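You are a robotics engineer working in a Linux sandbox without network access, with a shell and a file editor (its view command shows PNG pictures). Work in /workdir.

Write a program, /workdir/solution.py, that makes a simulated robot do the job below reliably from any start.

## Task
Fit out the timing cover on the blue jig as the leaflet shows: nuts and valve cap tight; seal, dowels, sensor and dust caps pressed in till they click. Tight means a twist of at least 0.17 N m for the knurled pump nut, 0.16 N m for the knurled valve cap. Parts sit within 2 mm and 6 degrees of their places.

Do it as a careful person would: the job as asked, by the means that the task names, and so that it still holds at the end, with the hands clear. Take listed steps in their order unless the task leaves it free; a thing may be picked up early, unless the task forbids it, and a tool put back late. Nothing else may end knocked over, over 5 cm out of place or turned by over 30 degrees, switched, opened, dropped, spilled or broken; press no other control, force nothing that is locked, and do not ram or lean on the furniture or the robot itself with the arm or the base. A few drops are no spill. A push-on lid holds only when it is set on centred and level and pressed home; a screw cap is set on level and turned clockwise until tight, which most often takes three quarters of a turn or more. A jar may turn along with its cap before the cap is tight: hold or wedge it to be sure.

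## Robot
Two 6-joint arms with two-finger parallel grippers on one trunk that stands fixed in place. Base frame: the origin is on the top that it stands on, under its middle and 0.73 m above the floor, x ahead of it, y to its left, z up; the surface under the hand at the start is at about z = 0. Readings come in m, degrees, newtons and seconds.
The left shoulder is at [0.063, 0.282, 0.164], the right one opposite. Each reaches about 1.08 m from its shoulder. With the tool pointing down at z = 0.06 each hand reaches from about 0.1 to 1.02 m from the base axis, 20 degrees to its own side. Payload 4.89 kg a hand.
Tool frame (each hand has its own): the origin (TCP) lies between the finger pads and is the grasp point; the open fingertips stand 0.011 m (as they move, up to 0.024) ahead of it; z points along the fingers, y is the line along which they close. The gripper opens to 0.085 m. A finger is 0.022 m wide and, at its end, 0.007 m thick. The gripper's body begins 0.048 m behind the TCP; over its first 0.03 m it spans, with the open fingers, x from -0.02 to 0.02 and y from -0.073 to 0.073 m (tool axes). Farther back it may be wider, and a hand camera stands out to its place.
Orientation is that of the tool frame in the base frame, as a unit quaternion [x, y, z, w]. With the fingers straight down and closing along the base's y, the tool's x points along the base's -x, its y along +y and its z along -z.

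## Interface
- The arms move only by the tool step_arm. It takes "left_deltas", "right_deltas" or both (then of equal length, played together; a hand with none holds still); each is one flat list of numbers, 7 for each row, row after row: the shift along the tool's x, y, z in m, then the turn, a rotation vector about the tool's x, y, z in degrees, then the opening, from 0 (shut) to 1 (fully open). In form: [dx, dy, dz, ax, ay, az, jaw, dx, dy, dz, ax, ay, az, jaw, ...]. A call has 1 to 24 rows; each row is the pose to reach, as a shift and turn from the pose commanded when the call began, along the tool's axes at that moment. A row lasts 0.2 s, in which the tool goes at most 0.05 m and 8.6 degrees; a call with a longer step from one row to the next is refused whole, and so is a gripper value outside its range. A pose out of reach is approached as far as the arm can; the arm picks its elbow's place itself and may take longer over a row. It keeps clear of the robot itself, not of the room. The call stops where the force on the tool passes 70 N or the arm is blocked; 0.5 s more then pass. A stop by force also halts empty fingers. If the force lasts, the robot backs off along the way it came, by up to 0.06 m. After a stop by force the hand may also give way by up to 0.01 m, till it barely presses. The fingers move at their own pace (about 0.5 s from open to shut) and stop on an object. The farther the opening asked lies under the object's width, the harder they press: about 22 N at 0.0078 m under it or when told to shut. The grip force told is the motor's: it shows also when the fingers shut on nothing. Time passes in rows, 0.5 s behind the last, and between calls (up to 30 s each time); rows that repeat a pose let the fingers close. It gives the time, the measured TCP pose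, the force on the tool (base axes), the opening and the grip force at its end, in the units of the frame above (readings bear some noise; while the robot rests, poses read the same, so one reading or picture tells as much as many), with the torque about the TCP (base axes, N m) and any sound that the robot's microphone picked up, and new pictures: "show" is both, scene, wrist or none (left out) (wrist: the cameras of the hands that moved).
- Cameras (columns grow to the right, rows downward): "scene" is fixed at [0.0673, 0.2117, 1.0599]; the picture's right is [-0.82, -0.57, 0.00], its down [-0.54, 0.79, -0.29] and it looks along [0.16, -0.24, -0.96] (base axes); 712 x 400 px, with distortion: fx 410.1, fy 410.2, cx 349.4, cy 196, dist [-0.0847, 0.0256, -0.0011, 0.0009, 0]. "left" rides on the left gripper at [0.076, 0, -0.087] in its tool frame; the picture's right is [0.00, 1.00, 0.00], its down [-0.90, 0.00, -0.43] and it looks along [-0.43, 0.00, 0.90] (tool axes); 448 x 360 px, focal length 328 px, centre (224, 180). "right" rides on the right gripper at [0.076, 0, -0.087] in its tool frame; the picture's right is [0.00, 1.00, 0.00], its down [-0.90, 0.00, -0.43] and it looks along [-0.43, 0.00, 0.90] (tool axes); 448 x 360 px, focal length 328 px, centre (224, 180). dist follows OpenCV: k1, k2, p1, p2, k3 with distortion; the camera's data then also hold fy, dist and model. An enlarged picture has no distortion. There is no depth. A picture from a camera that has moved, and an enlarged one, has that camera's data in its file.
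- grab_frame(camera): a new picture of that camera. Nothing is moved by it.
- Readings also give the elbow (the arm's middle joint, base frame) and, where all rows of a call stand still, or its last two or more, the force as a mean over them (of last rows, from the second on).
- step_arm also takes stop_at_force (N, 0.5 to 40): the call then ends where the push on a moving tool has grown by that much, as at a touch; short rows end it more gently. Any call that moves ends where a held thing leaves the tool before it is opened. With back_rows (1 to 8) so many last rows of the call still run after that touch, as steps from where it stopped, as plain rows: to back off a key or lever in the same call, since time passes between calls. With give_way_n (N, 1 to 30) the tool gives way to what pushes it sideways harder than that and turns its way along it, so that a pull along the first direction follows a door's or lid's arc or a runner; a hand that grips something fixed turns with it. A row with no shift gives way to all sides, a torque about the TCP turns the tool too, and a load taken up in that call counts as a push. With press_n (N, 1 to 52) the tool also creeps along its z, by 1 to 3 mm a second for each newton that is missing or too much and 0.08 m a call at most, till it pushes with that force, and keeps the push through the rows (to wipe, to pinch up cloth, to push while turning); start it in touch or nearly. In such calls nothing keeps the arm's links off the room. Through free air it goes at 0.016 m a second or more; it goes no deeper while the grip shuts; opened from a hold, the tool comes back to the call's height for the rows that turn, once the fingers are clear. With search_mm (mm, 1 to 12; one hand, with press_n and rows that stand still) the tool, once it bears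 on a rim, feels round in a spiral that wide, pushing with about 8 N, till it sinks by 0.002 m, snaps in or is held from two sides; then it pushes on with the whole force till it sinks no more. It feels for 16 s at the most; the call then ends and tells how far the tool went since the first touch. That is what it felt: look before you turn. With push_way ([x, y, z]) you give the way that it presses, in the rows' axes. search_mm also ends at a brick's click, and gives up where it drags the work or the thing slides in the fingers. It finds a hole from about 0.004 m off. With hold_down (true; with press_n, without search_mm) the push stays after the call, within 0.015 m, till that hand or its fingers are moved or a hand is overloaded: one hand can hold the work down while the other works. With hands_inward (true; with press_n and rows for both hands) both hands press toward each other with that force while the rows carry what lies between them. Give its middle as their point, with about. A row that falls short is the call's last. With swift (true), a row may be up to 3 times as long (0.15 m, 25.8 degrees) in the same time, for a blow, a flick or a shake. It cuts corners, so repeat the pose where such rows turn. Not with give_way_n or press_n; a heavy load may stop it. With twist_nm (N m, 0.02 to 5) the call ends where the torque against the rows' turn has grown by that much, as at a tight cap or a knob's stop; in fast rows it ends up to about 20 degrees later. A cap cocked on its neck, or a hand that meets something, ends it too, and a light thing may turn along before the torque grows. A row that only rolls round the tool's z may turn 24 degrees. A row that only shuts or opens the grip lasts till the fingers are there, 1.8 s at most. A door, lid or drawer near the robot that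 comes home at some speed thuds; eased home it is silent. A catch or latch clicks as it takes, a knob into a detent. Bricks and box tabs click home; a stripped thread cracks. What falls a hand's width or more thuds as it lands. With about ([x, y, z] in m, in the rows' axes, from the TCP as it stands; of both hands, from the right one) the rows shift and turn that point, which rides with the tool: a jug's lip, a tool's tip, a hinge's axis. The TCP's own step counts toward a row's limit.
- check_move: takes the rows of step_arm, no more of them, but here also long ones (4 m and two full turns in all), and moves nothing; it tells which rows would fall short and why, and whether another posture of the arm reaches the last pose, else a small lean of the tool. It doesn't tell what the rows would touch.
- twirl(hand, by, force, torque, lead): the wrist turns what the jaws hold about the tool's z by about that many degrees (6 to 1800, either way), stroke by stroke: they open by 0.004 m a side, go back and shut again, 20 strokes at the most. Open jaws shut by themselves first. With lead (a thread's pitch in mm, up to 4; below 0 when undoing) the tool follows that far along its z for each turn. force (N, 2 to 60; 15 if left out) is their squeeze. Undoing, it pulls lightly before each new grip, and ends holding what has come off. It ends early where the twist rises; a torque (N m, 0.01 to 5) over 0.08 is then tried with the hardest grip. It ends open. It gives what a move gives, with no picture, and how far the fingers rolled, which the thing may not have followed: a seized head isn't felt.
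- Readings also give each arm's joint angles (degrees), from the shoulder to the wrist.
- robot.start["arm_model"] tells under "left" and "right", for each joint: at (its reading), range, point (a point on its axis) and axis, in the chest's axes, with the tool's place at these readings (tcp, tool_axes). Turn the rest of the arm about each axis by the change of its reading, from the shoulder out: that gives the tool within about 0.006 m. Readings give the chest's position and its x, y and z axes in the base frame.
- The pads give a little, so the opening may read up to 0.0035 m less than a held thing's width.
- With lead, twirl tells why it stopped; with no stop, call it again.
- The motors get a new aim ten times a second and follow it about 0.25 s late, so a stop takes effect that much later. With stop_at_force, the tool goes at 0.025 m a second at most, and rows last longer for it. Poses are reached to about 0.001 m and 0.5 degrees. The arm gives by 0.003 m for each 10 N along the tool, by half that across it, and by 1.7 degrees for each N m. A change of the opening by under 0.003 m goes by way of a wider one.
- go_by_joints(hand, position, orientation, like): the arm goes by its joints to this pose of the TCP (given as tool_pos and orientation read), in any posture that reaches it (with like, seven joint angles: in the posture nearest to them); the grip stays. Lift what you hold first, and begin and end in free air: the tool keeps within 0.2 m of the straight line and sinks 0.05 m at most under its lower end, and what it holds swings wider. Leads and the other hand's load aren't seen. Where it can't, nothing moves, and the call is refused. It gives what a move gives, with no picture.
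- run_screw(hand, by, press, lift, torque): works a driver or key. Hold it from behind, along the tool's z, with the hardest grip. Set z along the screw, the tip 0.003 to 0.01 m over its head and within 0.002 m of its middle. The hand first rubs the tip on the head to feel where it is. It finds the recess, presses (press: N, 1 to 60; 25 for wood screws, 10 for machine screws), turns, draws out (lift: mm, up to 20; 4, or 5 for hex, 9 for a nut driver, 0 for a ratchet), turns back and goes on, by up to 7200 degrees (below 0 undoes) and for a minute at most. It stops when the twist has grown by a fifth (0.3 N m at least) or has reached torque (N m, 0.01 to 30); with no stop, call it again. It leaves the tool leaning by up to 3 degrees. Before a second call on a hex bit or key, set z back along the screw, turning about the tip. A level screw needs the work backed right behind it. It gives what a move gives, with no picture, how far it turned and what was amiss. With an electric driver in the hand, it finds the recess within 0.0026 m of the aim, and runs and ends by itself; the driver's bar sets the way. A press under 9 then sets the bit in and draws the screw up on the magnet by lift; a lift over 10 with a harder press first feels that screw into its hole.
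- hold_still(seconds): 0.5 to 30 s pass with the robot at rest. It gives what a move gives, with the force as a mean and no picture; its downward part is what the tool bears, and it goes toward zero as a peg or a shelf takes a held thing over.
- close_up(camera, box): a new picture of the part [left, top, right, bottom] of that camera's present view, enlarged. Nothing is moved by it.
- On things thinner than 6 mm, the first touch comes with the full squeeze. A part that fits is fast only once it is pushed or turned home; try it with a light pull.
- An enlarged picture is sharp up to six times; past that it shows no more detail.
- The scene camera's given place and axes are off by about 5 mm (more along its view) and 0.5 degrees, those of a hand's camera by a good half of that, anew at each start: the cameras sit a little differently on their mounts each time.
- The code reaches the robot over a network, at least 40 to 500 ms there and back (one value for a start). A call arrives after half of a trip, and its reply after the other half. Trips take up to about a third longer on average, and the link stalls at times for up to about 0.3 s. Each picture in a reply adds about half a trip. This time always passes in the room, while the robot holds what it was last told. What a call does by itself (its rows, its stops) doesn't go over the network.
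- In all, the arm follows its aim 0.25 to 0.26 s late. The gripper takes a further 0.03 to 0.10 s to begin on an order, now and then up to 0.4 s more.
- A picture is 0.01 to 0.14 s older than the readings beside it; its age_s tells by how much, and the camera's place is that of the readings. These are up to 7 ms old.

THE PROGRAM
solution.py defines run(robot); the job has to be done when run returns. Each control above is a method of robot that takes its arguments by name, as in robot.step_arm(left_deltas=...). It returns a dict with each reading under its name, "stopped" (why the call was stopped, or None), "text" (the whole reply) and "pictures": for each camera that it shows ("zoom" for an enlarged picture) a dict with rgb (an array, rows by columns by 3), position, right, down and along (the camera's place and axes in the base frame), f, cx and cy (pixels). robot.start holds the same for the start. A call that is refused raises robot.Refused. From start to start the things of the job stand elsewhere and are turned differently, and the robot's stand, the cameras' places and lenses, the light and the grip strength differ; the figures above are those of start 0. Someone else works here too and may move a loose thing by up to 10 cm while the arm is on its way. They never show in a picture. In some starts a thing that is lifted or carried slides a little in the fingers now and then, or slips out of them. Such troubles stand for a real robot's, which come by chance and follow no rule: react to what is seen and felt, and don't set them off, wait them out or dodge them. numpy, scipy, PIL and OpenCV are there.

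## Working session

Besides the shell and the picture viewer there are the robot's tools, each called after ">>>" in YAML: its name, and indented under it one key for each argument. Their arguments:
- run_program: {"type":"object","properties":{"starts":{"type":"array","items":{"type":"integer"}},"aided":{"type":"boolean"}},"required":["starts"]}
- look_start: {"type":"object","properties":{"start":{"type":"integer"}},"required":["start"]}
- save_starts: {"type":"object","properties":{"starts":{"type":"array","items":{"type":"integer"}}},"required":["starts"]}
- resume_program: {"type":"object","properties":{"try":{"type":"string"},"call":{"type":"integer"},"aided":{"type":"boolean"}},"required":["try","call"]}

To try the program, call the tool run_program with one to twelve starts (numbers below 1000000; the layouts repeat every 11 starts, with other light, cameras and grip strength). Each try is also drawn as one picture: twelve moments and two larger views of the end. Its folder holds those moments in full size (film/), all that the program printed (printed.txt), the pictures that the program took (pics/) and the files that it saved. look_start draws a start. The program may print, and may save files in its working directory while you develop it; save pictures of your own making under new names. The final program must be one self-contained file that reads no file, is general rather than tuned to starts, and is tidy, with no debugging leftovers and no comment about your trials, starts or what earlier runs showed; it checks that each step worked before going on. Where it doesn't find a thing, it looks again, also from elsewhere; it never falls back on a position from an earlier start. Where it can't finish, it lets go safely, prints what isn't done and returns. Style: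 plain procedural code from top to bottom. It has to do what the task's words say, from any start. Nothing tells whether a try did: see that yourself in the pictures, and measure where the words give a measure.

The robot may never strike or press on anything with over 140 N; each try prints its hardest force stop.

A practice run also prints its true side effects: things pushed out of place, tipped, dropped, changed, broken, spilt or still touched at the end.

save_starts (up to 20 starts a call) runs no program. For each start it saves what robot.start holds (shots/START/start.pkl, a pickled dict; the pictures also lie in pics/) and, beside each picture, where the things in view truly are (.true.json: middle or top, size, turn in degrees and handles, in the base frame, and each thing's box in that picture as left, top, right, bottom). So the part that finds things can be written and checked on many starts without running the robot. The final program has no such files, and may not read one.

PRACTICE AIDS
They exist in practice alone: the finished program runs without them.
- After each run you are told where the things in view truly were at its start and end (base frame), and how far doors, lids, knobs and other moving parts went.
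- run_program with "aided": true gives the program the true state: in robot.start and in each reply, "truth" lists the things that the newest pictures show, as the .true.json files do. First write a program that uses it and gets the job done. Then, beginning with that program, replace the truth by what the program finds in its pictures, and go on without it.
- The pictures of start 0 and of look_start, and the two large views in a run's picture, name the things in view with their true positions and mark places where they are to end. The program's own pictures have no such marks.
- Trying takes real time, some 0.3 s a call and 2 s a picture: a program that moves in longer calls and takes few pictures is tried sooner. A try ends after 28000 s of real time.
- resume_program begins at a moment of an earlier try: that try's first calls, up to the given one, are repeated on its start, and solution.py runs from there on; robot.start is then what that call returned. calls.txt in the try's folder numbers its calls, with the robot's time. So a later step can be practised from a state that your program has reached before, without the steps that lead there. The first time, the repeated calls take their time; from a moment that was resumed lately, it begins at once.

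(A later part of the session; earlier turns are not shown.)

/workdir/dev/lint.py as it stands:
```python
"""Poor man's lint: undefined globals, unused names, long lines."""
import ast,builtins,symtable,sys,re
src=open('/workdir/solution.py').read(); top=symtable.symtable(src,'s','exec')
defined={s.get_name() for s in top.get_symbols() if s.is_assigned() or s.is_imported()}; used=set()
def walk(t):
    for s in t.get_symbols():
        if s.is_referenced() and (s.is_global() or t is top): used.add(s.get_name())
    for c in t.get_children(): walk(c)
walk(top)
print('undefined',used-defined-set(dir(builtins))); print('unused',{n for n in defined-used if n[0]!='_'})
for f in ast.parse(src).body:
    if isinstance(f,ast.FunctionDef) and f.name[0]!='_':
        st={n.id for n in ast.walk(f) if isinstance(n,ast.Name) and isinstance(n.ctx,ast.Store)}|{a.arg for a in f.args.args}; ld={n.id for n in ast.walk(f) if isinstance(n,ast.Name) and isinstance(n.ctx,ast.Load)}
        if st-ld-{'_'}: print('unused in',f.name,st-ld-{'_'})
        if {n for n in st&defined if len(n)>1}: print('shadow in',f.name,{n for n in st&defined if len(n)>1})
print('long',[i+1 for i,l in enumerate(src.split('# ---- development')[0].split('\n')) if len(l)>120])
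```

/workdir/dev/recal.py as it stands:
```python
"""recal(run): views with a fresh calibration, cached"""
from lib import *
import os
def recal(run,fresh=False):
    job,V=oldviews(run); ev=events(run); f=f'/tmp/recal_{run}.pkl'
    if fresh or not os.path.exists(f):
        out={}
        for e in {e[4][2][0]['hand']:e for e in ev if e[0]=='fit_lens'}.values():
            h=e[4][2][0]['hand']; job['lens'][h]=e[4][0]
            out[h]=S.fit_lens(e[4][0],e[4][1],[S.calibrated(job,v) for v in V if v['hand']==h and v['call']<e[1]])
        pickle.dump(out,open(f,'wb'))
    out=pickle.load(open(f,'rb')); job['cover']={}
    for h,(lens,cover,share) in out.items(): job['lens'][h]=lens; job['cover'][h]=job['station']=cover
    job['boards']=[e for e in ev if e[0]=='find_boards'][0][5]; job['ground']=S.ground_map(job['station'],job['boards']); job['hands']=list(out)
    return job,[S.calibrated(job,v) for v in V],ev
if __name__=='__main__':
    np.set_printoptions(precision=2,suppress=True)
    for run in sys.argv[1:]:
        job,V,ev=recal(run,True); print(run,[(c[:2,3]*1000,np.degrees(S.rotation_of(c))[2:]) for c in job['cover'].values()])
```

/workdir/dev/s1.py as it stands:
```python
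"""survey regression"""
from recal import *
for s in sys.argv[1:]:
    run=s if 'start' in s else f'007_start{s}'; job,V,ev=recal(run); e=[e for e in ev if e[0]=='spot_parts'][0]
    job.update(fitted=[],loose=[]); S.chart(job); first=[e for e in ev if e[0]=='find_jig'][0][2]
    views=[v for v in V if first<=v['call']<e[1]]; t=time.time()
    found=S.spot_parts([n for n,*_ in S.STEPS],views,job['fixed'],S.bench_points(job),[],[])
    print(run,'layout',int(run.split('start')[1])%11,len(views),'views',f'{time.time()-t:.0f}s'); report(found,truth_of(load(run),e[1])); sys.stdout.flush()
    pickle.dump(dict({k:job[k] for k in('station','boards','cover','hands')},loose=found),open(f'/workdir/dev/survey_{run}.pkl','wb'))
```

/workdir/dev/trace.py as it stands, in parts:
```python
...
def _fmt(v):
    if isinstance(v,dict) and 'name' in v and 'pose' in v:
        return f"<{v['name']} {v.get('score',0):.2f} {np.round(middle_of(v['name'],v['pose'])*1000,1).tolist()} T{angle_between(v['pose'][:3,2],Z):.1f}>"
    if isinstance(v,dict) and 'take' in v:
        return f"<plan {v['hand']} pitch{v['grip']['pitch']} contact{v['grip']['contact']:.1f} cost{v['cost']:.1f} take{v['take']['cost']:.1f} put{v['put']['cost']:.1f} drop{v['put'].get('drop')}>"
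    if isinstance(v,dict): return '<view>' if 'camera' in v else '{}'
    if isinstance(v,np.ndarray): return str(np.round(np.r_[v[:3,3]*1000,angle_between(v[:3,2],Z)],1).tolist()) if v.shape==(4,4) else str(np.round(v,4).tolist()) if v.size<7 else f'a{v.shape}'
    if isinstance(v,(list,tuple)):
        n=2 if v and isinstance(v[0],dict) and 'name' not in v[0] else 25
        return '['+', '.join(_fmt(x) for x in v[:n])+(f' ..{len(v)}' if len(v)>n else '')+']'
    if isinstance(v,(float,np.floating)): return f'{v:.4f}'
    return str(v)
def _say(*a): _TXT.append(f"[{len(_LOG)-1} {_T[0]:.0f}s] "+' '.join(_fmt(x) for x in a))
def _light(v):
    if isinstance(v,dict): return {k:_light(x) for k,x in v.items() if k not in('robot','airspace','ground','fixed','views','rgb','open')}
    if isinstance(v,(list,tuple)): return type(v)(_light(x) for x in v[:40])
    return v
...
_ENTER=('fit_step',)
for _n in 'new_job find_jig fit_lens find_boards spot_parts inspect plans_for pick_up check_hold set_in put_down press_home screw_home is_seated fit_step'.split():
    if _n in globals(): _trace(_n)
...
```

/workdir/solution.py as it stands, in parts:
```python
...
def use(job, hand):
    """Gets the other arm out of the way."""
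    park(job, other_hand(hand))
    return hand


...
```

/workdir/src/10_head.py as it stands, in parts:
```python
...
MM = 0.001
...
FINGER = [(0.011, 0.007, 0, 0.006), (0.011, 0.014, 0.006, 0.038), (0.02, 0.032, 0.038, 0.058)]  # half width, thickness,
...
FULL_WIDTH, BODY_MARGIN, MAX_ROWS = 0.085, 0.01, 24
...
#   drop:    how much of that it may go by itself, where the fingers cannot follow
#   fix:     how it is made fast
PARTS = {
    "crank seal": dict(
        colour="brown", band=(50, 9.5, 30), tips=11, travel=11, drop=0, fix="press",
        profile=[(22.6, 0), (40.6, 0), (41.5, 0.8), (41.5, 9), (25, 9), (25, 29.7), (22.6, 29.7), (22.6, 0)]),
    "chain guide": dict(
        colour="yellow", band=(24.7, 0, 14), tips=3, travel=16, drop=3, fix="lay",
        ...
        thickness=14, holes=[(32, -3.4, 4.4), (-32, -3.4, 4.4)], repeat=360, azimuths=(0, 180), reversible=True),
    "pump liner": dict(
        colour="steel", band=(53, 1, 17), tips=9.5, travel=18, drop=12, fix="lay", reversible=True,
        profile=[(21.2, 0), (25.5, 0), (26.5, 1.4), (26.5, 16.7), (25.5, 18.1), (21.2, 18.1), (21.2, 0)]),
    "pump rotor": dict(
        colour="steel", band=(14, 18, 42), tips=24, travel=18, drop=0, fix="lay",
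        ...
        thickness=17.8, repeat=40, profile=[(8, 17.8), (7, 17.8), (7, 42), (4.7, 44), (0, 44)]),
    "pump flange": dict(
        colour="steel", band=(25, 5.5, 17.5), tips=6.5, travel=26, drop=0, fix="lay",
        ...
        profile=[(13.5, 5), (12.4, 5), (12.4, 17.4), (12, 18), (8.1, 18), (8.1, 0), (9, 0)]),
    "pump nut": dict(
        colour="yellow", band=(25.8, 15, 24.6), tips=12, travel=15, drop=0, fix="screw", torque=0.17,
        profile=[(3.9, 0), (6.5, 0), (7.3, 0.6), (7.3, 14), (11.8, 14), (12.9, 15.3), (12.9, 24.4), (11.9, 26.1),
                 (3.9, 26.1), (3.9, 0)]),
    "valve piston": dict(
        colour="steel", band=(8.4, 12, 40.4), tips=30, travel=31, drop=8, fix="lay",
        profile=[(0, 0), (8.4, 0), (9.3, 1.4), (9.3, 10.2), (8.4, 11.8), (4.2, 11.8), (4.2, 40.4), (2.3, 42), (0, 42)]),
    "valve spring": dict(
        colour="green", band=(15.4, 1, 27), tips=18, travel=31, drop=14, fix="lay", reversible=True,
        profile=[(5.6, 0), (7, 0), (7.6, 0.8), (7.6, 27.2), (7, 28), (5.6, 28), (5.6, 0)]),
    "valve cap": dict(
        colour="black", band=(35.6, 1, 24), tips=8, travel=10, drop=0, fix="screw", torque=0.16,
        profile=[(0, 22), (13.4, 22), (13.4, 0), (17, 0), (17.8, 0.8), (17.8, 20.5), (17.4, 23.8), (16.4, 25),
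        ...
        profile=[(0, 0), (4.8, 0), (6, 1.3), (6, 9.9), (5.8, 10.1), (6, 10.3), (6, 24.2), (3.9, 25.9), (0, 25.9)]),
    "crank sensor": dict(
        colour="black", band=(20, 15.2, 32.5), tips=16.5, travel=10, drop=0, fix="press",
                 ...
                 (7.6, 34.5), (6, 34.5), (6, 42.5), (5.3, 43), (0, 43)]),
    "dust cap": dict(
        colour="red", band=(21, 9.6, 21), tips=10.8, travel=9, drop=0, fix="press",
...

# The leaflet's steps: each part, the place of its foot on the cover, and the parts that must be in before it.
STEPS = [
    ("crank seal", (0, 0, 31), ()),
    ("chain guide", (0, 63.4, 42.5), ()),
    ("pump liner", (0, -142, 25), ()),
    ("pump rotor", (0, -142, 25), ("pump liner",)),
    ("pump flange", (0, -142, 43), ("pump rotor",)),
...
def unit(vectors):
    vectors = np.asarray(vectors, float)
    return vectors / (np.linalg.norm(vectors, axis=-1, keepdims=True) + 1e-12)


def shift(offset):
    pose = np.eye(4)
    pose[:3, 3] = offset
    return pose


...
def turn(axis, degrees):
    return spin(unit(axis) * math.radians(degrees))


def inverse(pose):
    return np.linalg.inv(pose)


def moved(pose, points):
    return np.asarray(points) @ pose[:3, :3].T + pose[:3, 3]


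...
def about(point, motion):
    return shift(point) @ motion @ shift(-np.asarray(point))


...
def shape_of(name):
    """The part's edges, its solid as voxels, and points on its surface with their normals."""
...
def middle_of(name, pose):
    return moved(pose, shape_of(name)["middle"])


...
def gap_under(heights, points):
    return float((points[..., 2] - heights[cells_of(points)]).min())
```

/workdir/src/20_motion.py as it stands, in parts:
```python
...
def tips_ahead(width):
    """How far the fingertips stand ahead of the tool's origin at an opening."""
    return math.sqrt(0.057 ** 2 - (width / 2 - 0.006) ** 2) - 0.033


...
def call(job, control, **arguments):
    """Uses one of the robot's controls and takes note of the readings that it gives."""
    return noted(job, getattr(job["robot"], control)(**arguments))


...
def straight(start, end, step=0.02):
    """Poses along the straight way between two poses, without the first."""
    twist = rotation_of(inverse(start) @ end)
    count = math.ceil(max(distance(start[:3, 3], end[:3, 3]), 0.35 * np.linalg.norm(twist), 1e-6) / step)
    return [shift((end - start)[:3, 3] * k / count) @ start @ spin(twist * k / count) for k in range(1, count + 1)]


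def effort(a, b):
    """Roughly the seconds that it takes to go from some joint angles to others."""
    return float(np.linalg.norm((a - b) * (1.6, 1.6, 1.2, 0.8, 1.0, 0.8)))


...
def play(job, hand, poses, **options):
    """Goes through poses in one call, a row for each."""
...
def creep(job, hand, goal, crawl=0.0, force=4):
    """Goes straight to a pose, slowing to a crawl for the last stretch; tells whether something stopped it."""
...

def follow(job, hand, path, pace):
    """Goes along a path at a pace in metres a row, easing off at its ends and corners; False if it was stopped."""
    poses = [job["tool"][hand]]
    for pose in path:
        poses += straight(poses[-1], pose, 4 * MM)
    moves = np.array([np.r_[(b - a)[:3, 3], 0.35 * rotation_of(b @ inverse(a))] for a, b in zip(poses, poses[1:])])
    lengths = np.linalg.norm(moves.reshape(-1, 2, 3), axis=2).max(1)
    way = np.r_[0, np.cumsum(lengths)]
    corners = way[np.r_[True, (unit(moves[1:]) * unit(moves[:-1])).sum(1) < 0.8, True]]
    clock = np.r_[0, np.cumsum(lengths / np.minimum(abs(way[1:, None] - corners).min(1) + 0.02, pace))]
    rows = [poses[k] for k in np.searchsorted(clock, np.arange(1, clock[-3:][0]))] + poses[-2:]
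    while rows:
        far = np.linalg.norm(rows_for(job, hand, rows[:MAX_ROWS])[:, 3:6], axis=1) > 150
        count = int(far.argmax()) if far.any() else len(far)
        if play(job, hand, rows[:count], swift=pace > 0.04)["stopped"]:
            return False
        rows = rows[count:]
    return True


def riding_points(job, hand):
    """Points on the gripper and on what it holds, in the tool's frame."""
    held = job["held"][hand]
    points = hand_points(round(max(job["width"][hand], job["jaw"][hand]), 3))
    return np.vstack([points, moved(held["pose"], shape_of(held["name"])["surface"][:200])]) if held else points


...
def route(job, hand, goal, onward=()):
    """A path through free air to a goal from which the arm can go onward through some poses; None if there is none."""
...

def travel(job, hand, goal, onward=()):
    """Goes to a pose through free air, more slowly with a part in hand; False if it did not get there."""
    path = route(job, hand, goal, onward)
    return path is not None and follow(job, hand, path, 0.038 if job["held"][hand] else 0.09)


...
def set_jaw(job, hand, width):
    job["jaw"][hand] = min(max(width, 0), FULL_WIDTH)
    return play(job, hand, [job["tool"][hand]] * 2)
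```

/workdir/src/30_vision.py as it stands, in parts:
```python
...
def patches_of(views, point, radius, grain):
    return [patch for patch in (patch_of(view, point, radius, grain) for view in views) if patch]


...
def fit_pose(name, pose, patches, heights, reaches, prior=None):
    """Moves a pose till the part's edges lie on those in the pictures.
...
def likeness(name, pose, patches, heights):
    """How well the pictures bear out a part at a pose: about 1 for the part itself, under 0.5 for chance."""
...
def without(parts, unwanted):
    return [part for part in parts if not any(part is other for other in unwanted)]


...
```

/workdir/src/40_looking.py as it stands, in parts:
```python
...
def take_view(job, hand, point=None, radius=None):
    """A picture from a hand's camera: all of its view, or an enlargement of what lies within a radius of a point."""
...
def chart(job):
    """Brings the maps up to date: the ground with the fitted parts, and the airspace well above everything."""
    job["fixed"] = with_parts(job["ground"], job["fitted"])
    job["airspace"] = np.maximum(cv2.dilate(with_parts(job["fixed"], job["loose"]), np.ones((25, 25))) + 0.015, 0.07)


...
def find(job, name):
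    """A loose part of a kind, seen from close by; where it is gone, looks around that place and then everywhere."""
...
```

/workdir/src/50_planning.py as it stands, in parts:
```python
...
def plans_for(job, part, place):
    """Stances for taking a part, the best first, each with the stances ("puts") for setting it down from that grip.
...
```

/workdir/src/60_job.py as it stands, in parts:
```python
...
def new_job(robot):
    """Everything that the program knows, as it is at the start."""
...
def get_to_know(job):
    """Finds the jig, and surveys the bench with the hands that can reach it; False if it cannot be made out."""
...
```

```bash
cd /workdir; tail -n +12 /tmp/s1.txt; grep -c "joint 6 at" runs/00[789]*/trace.txt runs/010*/trace.txt | grep -v ':0'; grep -h "joint 6 at" runs/009*/trace.txt runs/010*/trace.txt | head -5; ps aux | grep s1.py | head -2
```

```text
    ok 15 scores [0.57 0.58 0.61 0.64 0.67]
runs/007_start22/trace.txt:44
runs/007_start23/trace.txt:24
runs/007_start24/trace.txt:16
runs/007_start25/trace.txt:36
runs/007_start27/trace.txt:4
runs/007_start28/trace.txt:48
runs/007_start29/trace.txt:28
runs/007_start30/trace.txt:56
runs/007_start31/trace.txt:24
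runs/007_start32/trace.txt:40
agent     3756  0.0  0.0   4320  2620 ?        S    16:14   0:00 grep s1.py
```

```bash
cd /workdir && cat > src/55_handling.py <<'E'


# ----------------------------------------------------------------------------------------------------- handling

def over(job, hand, tool):
    """The lowest pose in free air straight above a pose."""
    return shift(max(MM - gap_under(job["airspace"], moved(tool, riding_points(job, hand))), 5 * MM) * Z) @ tool


def approach(job, options):
    """Brings a hand to hover at the first of some stances that the robot accepts; gives that stance, or None."""
    refused = []
    for stance in options:
        hand = stance["hand"]
        if len(refused) > 12 or any(effort(stance["joints"], joints) < 0.3 for joints in refused):
            continue
        job["jaw"][use(job, hand)] = 0 if job["held"][hand] else stance["opening"]
        path = route(job, hand, over(job, hand, stance["hover"]), [stance["hover"], stance["tool"]])
        if path:
            return stance if follow(job, hand, path) and not creep(job, hand, stance["hover"]) else None
        refused.append(stance["joints"])
    return None


def withdraw(job, hand, back):
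    """Draws the tool back a little, and then up into free air."""
    clear = shift(back) @ job["tool"][hand]
    path = straight(job["tool"][hand], clear, 4 * MM) + straight(clear, over(job, hand, clear))
    play(job, hand, path[:MAX_ROWS])


def let_go(job, hand, opening):
    """Opens the fingers and draws the hand away from what they held."""
    job["held"][hand] = None
    set_jaw(job, hand, opening)
    withdraw(job, hand, -0.025 * job["tool"][hand][:3, 2])


def has_hold(job, hand, name):
    return job["jaw"][hand] == 0 and abs(job["width"][hand] + MM - PARTS[name]["band"][0] * MM) < 3.5 * MM


def refit(job, hand, name, pose, doubt, play_room):
    """A part's pose and likeness from one new picture, given by how much it may be off along the tool's axes."""
    middle, radius = middle_of(name, pose), shape_of(name)["radius"]
    view = take_view(job, hand, middle, radius + 10 * MM)
    axes = view["tool"][:3, :3].T
    prior = (pose, np.diag(1 / np.r_[doubt, np.radians(play_room)]) @ np.kron(np.eye(2), axes))
    coarse, sharp = (patches_of([view], middle, radius + 20 * MM, radius / count) for count in (25, 90))
    pose = fit_pose(name, pose, coarse, job["fixed"], (3, 2, 2), prior)
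    pose = fit_pose(name, pose, sharp, job["fixed"], (5, 4, 3, 2, 2), prior)
    return inverse(view["tool"]) @ pose, likeness(name, pose, coarse, job["fixed"])


def glimpse(job, hand):
    """How far along the pads the hand's camera shows the held part to be from where it should be, and how clearly."""
    name, pose = job["held"][hand]["name"], job["held"][hand]["pose"]
    seen, score = refit(job, hand, name, job["felt"][hand] @ pose, (5 * MM, 0.5 * MM, 0.01 * MM), (0.1, 0.1, 0.1))
    return (seen - pose)[0, 3], score


def pick_up(job, part, plan):
    """From where it hovers, the hand takes a part and lifts it into free air; False if it does not hold it then."""
    hand, name = plan["hand"], part["name"]
    middle, radius = middle_of(name, plan["pose"]), shape_of(name)["radius"]
    patches = patches_of([take_view(job, hand, middle, radius + 10 * MM)], middle, radius + 10 * MM, radius / 40)
    pose = fit_pose(name, plan["pose"], patches, job["fixed"], (4, 3, 2, 2),
                    (plan["pose"], np.diag([1 / MM, 1 / MM, 50 / MM, 3000, 3000, 100])))
    _say("hover fit", (middle_of(name, pose) - middle) * 1000, likeness(name, pose, patches, job["fixed"]))
    if (likeness(name, pose, patches, job["fixed"]) > 0.55 * part["score"]
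            and not creep(job, hand, pose @ inverse(plan["pose"]) @ plan["tool"])):
        set_jaw(job, hand, 0)
    if not has_hold(job, hand, name):
        let_go(job, hand, plan["opening"])
        return False
    aside, _, ahead = (inverse(job["felt"][hand]) @ pose @ inverse(plan["pose"]) @ plan["tool"])[:3, 3]
    job["held"][hand] = dict(name=name, pose=shift((aside, 0, ahead)) @ inverse(plan["tool"]) @ plan["pose"])
    job["held"][hand]["glimpse"] = glimpse(job, hand)
    job["loose"] = without(job["loose"], [part])
    chart(job)
    withdraw(job, hand, 0.02 * Z)
    return has_hold(job, hand, name)


def has_slid(job, hand):
    (before, was), (after, score) = job["held"][hand]["glimpse"], glimpse(job, hand)
    return abs(after - before) > MM or score < 0.5 * was


def put_down(job, hand, puts):
    """Sets the held part on the bench in one of some stances, and lets it go; False if it is still in the hand."""
    name = job["held"][hand]["name"]
    put = approach(job, puts)
    if put:
        creep(job, hand, shift(-8 * MM * Z) @ put["tool"], 16 * MM, 2)
    if not put and has_hold(job, hand, name):
        return False
    job["loose"].append(dict(name=name, pose=job["tool"][hand] @ job["held"][hand]["pose"], score=1.0))
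    chart(job)
    let_go(job, hand, PARTS[name]["band"][0] * MM + 14 * MM)
    return True


def push_down(job, hand, force, **options):
    """Presses straight down with a force."""
    play(job, hand, [job["tool"][hand]] * 6, press_n=force, push_way=(-job["tool"][hand][2, :3]).tolist(), **options)


def shortfall(job, hand, seat):
    """How far above its seat the held part is."""
    return (job["felt"][hand] @ job["held"][hand]["pose"] - seat)[2, 3]


def set_in(job, hand, put):
    """Lowers the held part into its seat, feeling for the way in where it catches; False if it stays out."""
    name = job["held"][hand]["name"]
    stop = put["drop"] + PARTS[name]["proud"] * MM
    goal = shift((put["seat"] - put["tool"] @ job["held"][hand]["pose"])[:3, 3] + stop * Z) @ put["tool"]
    creep(job, hand, shift((job["tool"][hand] - goal)[2, 3] * Z - 4 * MM * Z) @ goal)
    creep(job, hand, shift(-3 * MM * Z * (not put["drop"])) @ goal, 1.0)
    _say("first stop", (shortfall(job, hand, put["seat"]) - stop) * 1000)
    if has_hold(job, hand, name) and shortfall(job, hand, put["seat"]) > stop + 1.5 * MM:
        push_down(job, hand, 10, search_mm=3)
        _say("searched", (shortfall(job, hand, put["seat"]) - stop) * 1000, (job["felt"][hand] - goal)[:3, 3] * 1000)
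    return not has_hold(job, hand, name) or shortfall(job, hand, put["seat"]) < stop + 1.5 * MM


def screw_home(job, hand, name, put):
    """Turns a part that sits on its thread clockwise, stroke by stroke, till it is tight; False if it will not be."""
    axis, start = put["seat"][:3, 3], job["tool"][hand]
    angles = np.arange(7.5, put["stroke"] + 1, 7.5)
    for _ in range(int(3600 / angles[-1])):
        stroke = [shift(-LEAD * angle / 360 * Z) @ about(axis, turn(Z, -angle)) @ start for angle in angles]
        set_jaw(job, hand, 0)
        if not has_hold(job, hand, name):
            return False
        reply = play(job, hand, stroke, twist_nm=TIGHT)
        if reply["stopped"]:
            _say("tight?", reply[f"{hand}_torque"])
            call(job, "hold_still", seconds=1)
            return True
        set_jaw(job, hand, put["opening"])
        sunk = max(-LEAD * angles[-1] / 360, (put["tool"] - start)[2, 3]) * Z
        play(job, hand, stroke[-2::-1] + [shift(sunk) @ start] * 2)
        start = shift(sunk) @ start
    return False


def feel_top(job, hand, name, put):
    """Touches a part in its seat with the fingertips, pressing it if it stands a little high; gives by how much it does."""
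    shape, opening = shape_of(name), PARTS[name]["probe"] * MM
    tool = shift(moved(put["seat"], shape["height"] * Z) - put["tool"][:3, 3]) @ put["tool"]
    x, y, z = moved(inverse(tool) @ put["seat"], shape["surface"]).T
    under = (abs(x) < FINGER[0][0]) & (abs(y) > opening / 2) & (abs(y) < opening / 2 + FINGER[0][1])
    tool = tool @ shift((z[under].min() - tips_ahead(opening)) * Z)
    if not approach(job, [dict(put, tool=tool, hover=shift(0.02 * Z) @ tool, opening=opening)]):
        return math.inf
    creep(job, hand, shift(-4 * MM * Z) @ tool, 8 * MM, 3)
    _say("top", (job["felt"][hand] - tool)[2, 3] * 1000)
    if PARTS[name]["fix"] == "press" and (job["felt"][hand] - tool)[2, 3] < 4 * MM:
        push_down(job, hand, 30)
    excess = (job["felt"][hand] - tool)[2, 3]
    withdraw(job, hand, 0.01 * Z)
    return excess
E
python - <<'E'
import re
p='/workdir/src/20_motion.py'; s=open(p).read()
s=s.replace('''def follow(job, hand, path, pace):
    """Goes along a path at a pace in metres a row, easing off at its ends and corners; False if it was stopped."""
    poses = [job["tool"][hand]]''','''def follow(job, hand, path):
    """Goes along a path, easing off at its ends and corners and with a part in hand; False if it was stopped."""
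    poses, pace = [job["tool"][hand]], 0.038 if job["held"][hand] else 0.09''')
s=s.replace('''def travel(job, hand, goal, onward=()):
    """Goes to a pose through free air, more slowly with a part in hand; False if it did not get there."""
    path = route(job, hand, goal, onward)
    return path is not None and follow(job, hand, path, 0.038 if job["held"][hand] else 0.09)''','''def travel(job, hand, goal):
    """Goes to a pose through free air; False if it did not get there."""
    path = route(job, hand, goal)
    return path is not None and follow(job, hand, path)''')
open(p,'w').write(s)
p='/workdir/src/10_head.py'; s=open(p).read()
for name,proud,probe in [("crank seal",1,40),("chain guide",0,0),("pump liner",0,33),("pump rotor",0,0),("pump flange",0,19),("pump nut",8,0),("valve piston",0,0),("valve spring",0,11.5),("valve cap",6,0),("dowel",1,0),("crank sensor",1,0),("dust cap",1,0)]:
    i=s.index(f'"{name}": dict('); j=s.index('fix=',i)
    s=s[:j]+f'proud={proud}, probe={probe}, '+s[j:]
s=s.replace(', torque=0.17','').replace(', torque=0.16','')
s=s.replace('''#   fix:     how''','''#   proud:   how much of it is left for pressing or screwing
#   probe:   the opening at which the fingertips bear on its top
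#   fix:     how''')
s=s.replace('''# The leaflet's steps''','''LEAD, TIGHT = 1.5 * MM, 0.25

# The leaflet's steps''')
open(p,'w').write(s)
p='/workdir/dev/trace.py'; s=open(p).read()
a=s.index("    if isinstance(v,dict) and 'take' in v"); b=s.index("    if isinstance(v,dict): return '<view>'")
s=s[:a]+'''    if isinstance(v,dict) and 'puts' in v:
        return f"<plan {v['hand']} pitch{v['grip']['pitch']} grip{v['grip']['cost']:.1f} cost{v['cost']:.1f} put{v['puts'][0]['cost']:.1f} drop{v['puts'][0].get('drop')} stroke{v['puts'][0].get('stroke')}>"
'''+s[b:]
s=s.replace("check_hold set_in put_down press_home screw_home is_seated","glimpse set_in put_down press_home screw_home feel_top").replace("return type(v)(_light(x) for x in v[:40])","return type(v)(_light(x) for x in v[:3 if len(v) and isinstance(v[0],dict) and 'hover' in v[0] else 40])").replace("n=2 if v and","n=1 if v and")
open(p,'w').write(s)
E
cat > dev/x3.py <<'E'
def _dev(robot):
    job=new_job(robot); get_to_know(job)
    rng=np.random.default_rng(int(abs(robot.start['left_tool_pos'][0])*1e4))
    for name,place,_ in STEPS:
        _say('=====',name)
        part=find(job,name)
        plan=approach(job,[p for p in plans_for(job,part,place) if 'seat' in p['puts'][0]]) if part else None
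        if not plan or not pick_up(job,part,plan): continue
        hand=plan['hand']; put=approach(job,plan['puts'])
        if not put: let_go(job,hand,.07); continue
        has_slid(job,hand); seat=put['seat']
        if job['station'][1,3]<-.05 and PARTS[name]['fix']!='screw':
            off=np.r_[unit(rng.normal(size=2))*1.2*MM,0]; _say('offset',off*1000); put['seat']=shift(off)@seat
        ok=set_in(job,hand,put); put['seat']=seat
        has_slid(job,hand)
        if ok and PARTS[name]['fix']=='press': push_down(job,hand,25); _say('pressed',shortfall(job,hand,seat)*1000)
        if ok and PARTS[name]['fix']=='screw': screw_home(job,hand,name,put)
        let_go(job,hand,put['opening'])
        job['fitted'].append(dict(name=name,pose=seat)); chart(job)
        feel_top(job,hand,name,put)
E
cat dev/tr.sh dev/fake.py; ./build.sh dev dev/x3.py; python dev/lint.py; tail -n +12 /tmp/s1.txt
```

```text
#!/bin/sh
# tr.sh RUN : compact trace
sed -E "s/step_arm \{'stop_at_force': ([0-9]+)\}/sf\1/; s/\(from [0-9]+, cpu ([0-9.]+)\)/c\1/; s/  +/ /g" /workdir/runs/$1/trace.txt | grep -vE "sf[0-9]+ .* w [0-9.]+ *$" | sed -E 's/(plans_for) <[^>]*> \[[^]]*\] -> \[(<[^>]*>), <[^>]*>/\1 \2/; s/pick_up <[^>]*> <[^>]*>/pick_up/; s/([0-9]\.[0-9]{2})[0-9]{2}([],])/\1\2/g;' | cut -c1-${2:-260}
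"""A kinematic stand-in for the robot: pictures are warped from a recorded mosaic. Catches coding errors only."""
from t1 import *
from scipy.spatial.transform import Rotation
class Fake:
    class Refused(Exception): pass
    def __init__(s,run):
        job,V=prep(run,False); V=[v for v in V if not v['zoom'] and v['camera'][2,3]>.35]
        P=S.map_points(job['ground'].clip(0,.05),MM); best=np.zeros(P.shape[:2]); s.tex=np.full(P.shape,100,np.float32)
        for v in V:
            px=S.project(v,P); w=S.sample(v['open'],px)/np.linalg.norm(P-v['camera'][:3,3],axis=2); m=w>best; best[m]=w[m]; s.tex[m]=S.sample(v['rgb'],px)[m]
        s.start=load(run)[0][2]; j=blank_job(); S.noted(j,s.start); s.tool=j['felt']; s.w=j['width']; s.t=0; s.n=0
    def reply(s):
        r=dict(stopped=None,text='t: 0',t=s.t)
        for h in S.HANDS:
            T=s.tool[h]; r.update({h+'_tool_pos':T[:3,3],h+'_orientation':Rotation.from_matrix(T[:3,:3]).as_quat(),h+'_joint angles':np.insert(np.degrees(S.joints_for(h,T)),2,0),h+'_gripper_width':s.w[h],h+'_contact_force':[0,0,0],h+'_torque':[0,0,0]})
        return r
    def step_arm(s,swift=False,**k):
        for h in S.HANDS:
            if h+'_deltas' in k:
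                R=np.reshape(k[h+'_deltas'],(-1,7)); d=np.diff(np.vstack([np.zeros(7),R]),axis=0); m=3 if swift else 1
                assert len(R)<=24 and np.linalg.norm(d[:,:3],axis=1).max()<=.05*m and np.linalg.norm(d[:,3:6],axis=1).max()<=8.6*m,d
                s.tool[h]=s.tool[h]@S.shift(R[-1,:3])@S.spin(np.radians(R[-1,3:6])); s.w[h]=R[-1,6]*.085; s.t+=.2*len(R)+.5
        return s.reply()
    def check_move(s,**k): return dict(text='ok')
    def pic(s,h,f,c):
        C=s.tool[h]@S.MOUNT; u=np.dstack(np.meshgrid(np.arange(448),np.arange(360)))+.5
        ray=np.dstack([(u-c)/f,np.ones((360,448))])@C[:3,:3].T; P=C[:3,3]+ray*((.041-C[2,3])/np.minimum(ray[...,2:],-.01)); s.n+=1
        return dict(rgb=np.uint8(S.sample(s.tex,((P[...,:2]-S.MAP_CORNER)/MM)[...,::-1])),f=f,cx=c[0],cy=c[1],right=C[:3,0],down=C[:3,1],along=C[:3,2],position=C[:3,3])
    def grab_frame(s,camera): return dict(pictures={camera:s.pic(camera,S.FOCAL,S.PICTURE/2)},text='')
    def close_up(s,camera,box):
        k=448/(box[2]-box[0]); return dict(pictures={'zoom':s.pic(camera,S.FOCAL*k,(S.PICTURE/2-box[:2])*k)},text='')
if __name__=='__main__':
    import os; r=Fake(sys.argv[1]); os.makedirs('/tmp/fake',exist_ok=True); os.chdir('/tmp/fake')
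    G={}; exec(compile(open('/workdir/solution.py').read(),'/workdir/solution.py','exec'),G); t=time.time(); G['run'](r); print('sim',r.t,'pics',r.n,'cpu',time.time()-t)
1842 solution.py
undefined set()
unused {'put_down'}
shadow in edges_of {'run'}
shadow in joints_for {'run'}
long [123, 250, 1082, 1254, 1340, 1468, 1503, 1714, 1736]
    ok 15 scores [0.57 0.58 0.61 0.64 0.67]
007_start27 layout 5 36 views 214s
    ok 15 scores [0.51 0.62 0.62 0.66 0.71]
```

>>> run_program:
  starts: [24,30,23]
  aided: true

```text
start 24: the program ran to its end; ended at 893 s after 491 calls; force stops 0; side effects: none; picture: runs/011_start24/film.png
truly, at the start (base frame, m): pump liner middle [0.483, -0.34, 0.022], turned -23.0 degrees; pump rotor middle [0.222, -0.238, 0.034], turned 103.0 degrees; pump flange middle [0.442, -0.56, 0.009], turned -5.0 degrees; chain guide middle [0.281, 0.335, 0.007], turned -139.0 degrees; crank seal middle [0.431, 0.086, 0.029], turned -124.0 degrees; crank sensor middle [0.083, 0.303, 0.022], turned 123.0 degrees; knurled valve cap middle [0.172, -0.472, 0.013], turned -164.0 degrees; dust cap middle [0.106, 0.078, 0.011], turned 47.0 degrees; knurled pump nut middle [0.312, -0.433, 0.028], turned 178.0 degrees; knurled pump nut middle [0.368, -0.418, 0.028], turned -68.0 degrees; leaflet middle [0.637, -0.11, 0.133], turned -90.0 degrees; parts board middle [0.367, -0.429, 0.008], turned -89.0 degrees
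truly, at the end (base frame, m): pump liner middle [0.349, -0.235, 0.034], turned -28.0 degrees; pump rotor middle [0.221, -0.238, 0.034], turned 107.0 degrees; pump flange middle [0.372, -0.586, 0.009], turned -8.0 degrees; valve piston middle [0.219, -0.123, 0.039], turned 35.0 degrees; valve spring middle [0.219, -0.124, 0.044], turned -26.0 degrees; crank seal middle [0.349, -0.093, 0.051], turned -145.0 degrees; knurled valve cap middle [0.172, -0.472, 0.013], turned -164.0 degrees; dust cap middle [0.124, -0.035, 0.011], turned -99.0 degrees; knurled pump nut middle [0.319, -0.201, 0.061], turned -70.0 degrees; knurled pump nut middle [0.396, -0.238, 0.061], turned -33.0 degrees; parts board middle [0.367, -0.429, 0.008], turned -89.0 degrees; blue air coupling middle [0.253, -0.68, 0.022], turned 90.0 degrees; centring ring middle [0.323, -0.685, 0.021], turned 90.0 degrees; part sensor middle [0.253, -0.725, 0.019], turned 90.0 degrees; parts board middle [0.338, -0.725, 0.008], turned -90.0 degrees; nylon finger pad middle [0.398, -0.69, 0.026], turned 90.0 degrees
~~~~^^^^^^^^^^^^^^^^^^^^^^^^^^^^^^^^^^^^^^^^^^^^
  File "solution.py", line 551, in play
    reply = call(job, "step_arm", **{f"{hand}_deltas": rows_for(job, hand, poses).ravel().tolist()}, **options)
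  File "solution.py", line 482, in call
    return noted(job, getattr(job["robot"], control)(**arguments))
                      ~~~~~~~~~~~~~~~~~~~~~~~~~~~~~~^^^^^^^^^^^^^
  File "solution.py", line 1802, in g
    try: r=f(**k)
           ~^^^^^
           ~~~~~~~~~~~~^^
Refused: row 1 steps farther than a row can; nothing moved

start 30: the program ran to its end; ended at 1374 s after 780 calls; force stops 0; side effects: none; picture: runs/011_start30/film.png
truly, at the start (base frame, m): pump liner middle [0.409, -0.44, 0.009], turned 43.0 degrees; pump rotor middle [0.448, -0.188, 0.034], turned -113.0 degrees; pump flange middle [0.288, -0.269, 0.024], turned -35.0 degrees; chain guide middle [0.157, 0.308, 0.015], turned -97.0 degrees; valve piston middle [0.496, -0.115, 0.033], turned -38.0 degrees; valve spring middle [0.515, -0.356, 0.014], turned -91.0 degrees; crank seal middle [0.412, 0.259, 0.03], turned 165.0 degrees; crank sensor middle [0.196, 0.472, 0.022], turned -34.0 degrees; knurled valve cap middle [0.161, -0.264, 0.013], turned -152.0 degrees; blued dowel middle [0.506, 0.271, 0.013], turned 51.0 degrees; blued dowel middle [0.28, 0.209, 0.013], turned -27.0 degrees; dust cap middle [0.249, 0.426, 0.011], turned -150.0 degrees; dust cap middle [0.151, 0.102, 0.011], turned 119.0 degrees; knurled pump nut middle [0.311, -0.434, 0.013], turned 46.0 degrees; knurled pump nut middle [0.213, -0.168, 0.025], turned -3.0 degrees; leaflet middle [0.637, -0.01, 0.133], turned -90.0 degrees
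truly, at the end (base frame, m): pump flange middle [0.358, -0.131, 0.052], turned -90.0 degrees; chain guide middle [0.349, 0.07, 0.05], turned -89.0 degrees; crank seal middle [0.349, 0.007, 0.046], turned 126.0 degrees; crank sensor middle [0.257, 0.499, 0.022], turned -34.0 degrees; blued dowel middle [0.448, -0.029, 0.053], turned 22.0 degrees; dust cap middle [0.401, -0.069, 0.053], turned 90.0 degrees; dust cap middle [0.247, -0.075, 0.053], turned 113.0 degrees; knurled pump nut middle [0.396, -0.138, 0.061], turned 147.0 degrees; parts board middle [0.338, -0.32, 0.008], turned -90.0 degrees; red air coupling middle [0.253, -0.67, 0.022], turned 90.0 degrees; gripper body middle [0.228, -0.88, 0.032], turned -90.0 degrees; nylon finger pad middle [0.398, -0.66, 0.026], turned 90.0 degrees; leaflet middle [0.637, -0.01, 0.133], turned -90.0 degrees; blue air coupling middle [0.253, -0.58, 0.022], turned 90.0 degrees; parts board middle [0.338, 0.3, 0.008], turned -90.0 degrees; parts board middle [0.338, -0.625, 0.008], turned -90.0 degrees

start 23: the program ran to its end; ended at 1056 s after 496 calls; force stops 0; side effects: none; picture: runs/011_start23/film.png
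truly, at the start (base frame, m): pump liner middle [0.466, 0.287, 0.018], turned 171.0 degrees; pump rotor middle [0.335, 0.118, 0.037], turned -24.0 degrees; pump flange middle [0.357, 0.246, 0.024], turned -23.0 degrees; valve piston middle [0.176, 0.164, 0.021], turned 120.0 degrees; valve spring middle [0.229, 0.087, 0.014], turned 142.0 degrees; crank seal middle [0.441, 0.877, 0.03], turned 154.0 degrees; crank sensor middle [0.346, 0.967, 0.022], turned 13.0 degrees; knurled valve cap middle [0.516, 0.136, 0.013], turned -157.0 degrees; blued dowel middle [0.066, 0.675, 0.013], turned 27.0 degrees; blued dowel middle [0.081, 0.619, 0.013], turned -45.0 degrees; dust cap middle [0.564, 0.816, 0.011], turned 82.0 degrees; dust cap middle [0.109, 0.83, 0.011], turned 175.0 degrees; knurled pump nut middle [0.146, 0.243, 0.013], turned 14.0 degrees; knurled pump nut middle [0.408, 0.052, 0.013], turned 102.0 degrees; parts board middle [0.338, 0.8, 0.008], turned -90.0 degrees; nylon finger pad middle [0.398, -0.09, 0.026], turned 90.0 degrees
truly, at the end (base frame, m): pump flange middle [0.358, 0.37, 0.052], turned -90.0 degrees; chain guide middle [0.195, 0.613, 0.019], turned -31.0 degrees; valve piston middle [0.183, 0.182, 0.008], turned 167.0 degrees; valve spring middle [0.229, 0.087, 0.014], turned 142.0 degrees; crank sensor middle [0.457, 0.529, 0.063], turned -40.0 degrees; dust cap middle [0.401, 0.431, 0.054], turned 57.0 degrees; dust cap middle [0.247, 0.425, 0.053], turned 174.0 degrees; knurled pump nut middle [0.146, 0.243, 0.013], turned 14.0 degrees; knurled pump nut middle [0.422, 0.342, 0.024], turned 144.0 degrees; parts board middle [0.338, 0.18, 0.008], turned -90.0 degrees; leaflet middle [0.637, 0.49, 0.133], turned -90.0 degrees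; parts board middle [0.338, -0.635, 0.008], turned -90.0 degrees; parts board middle [0.338, 0.8, 0.008], turned -90.0 degrees
```

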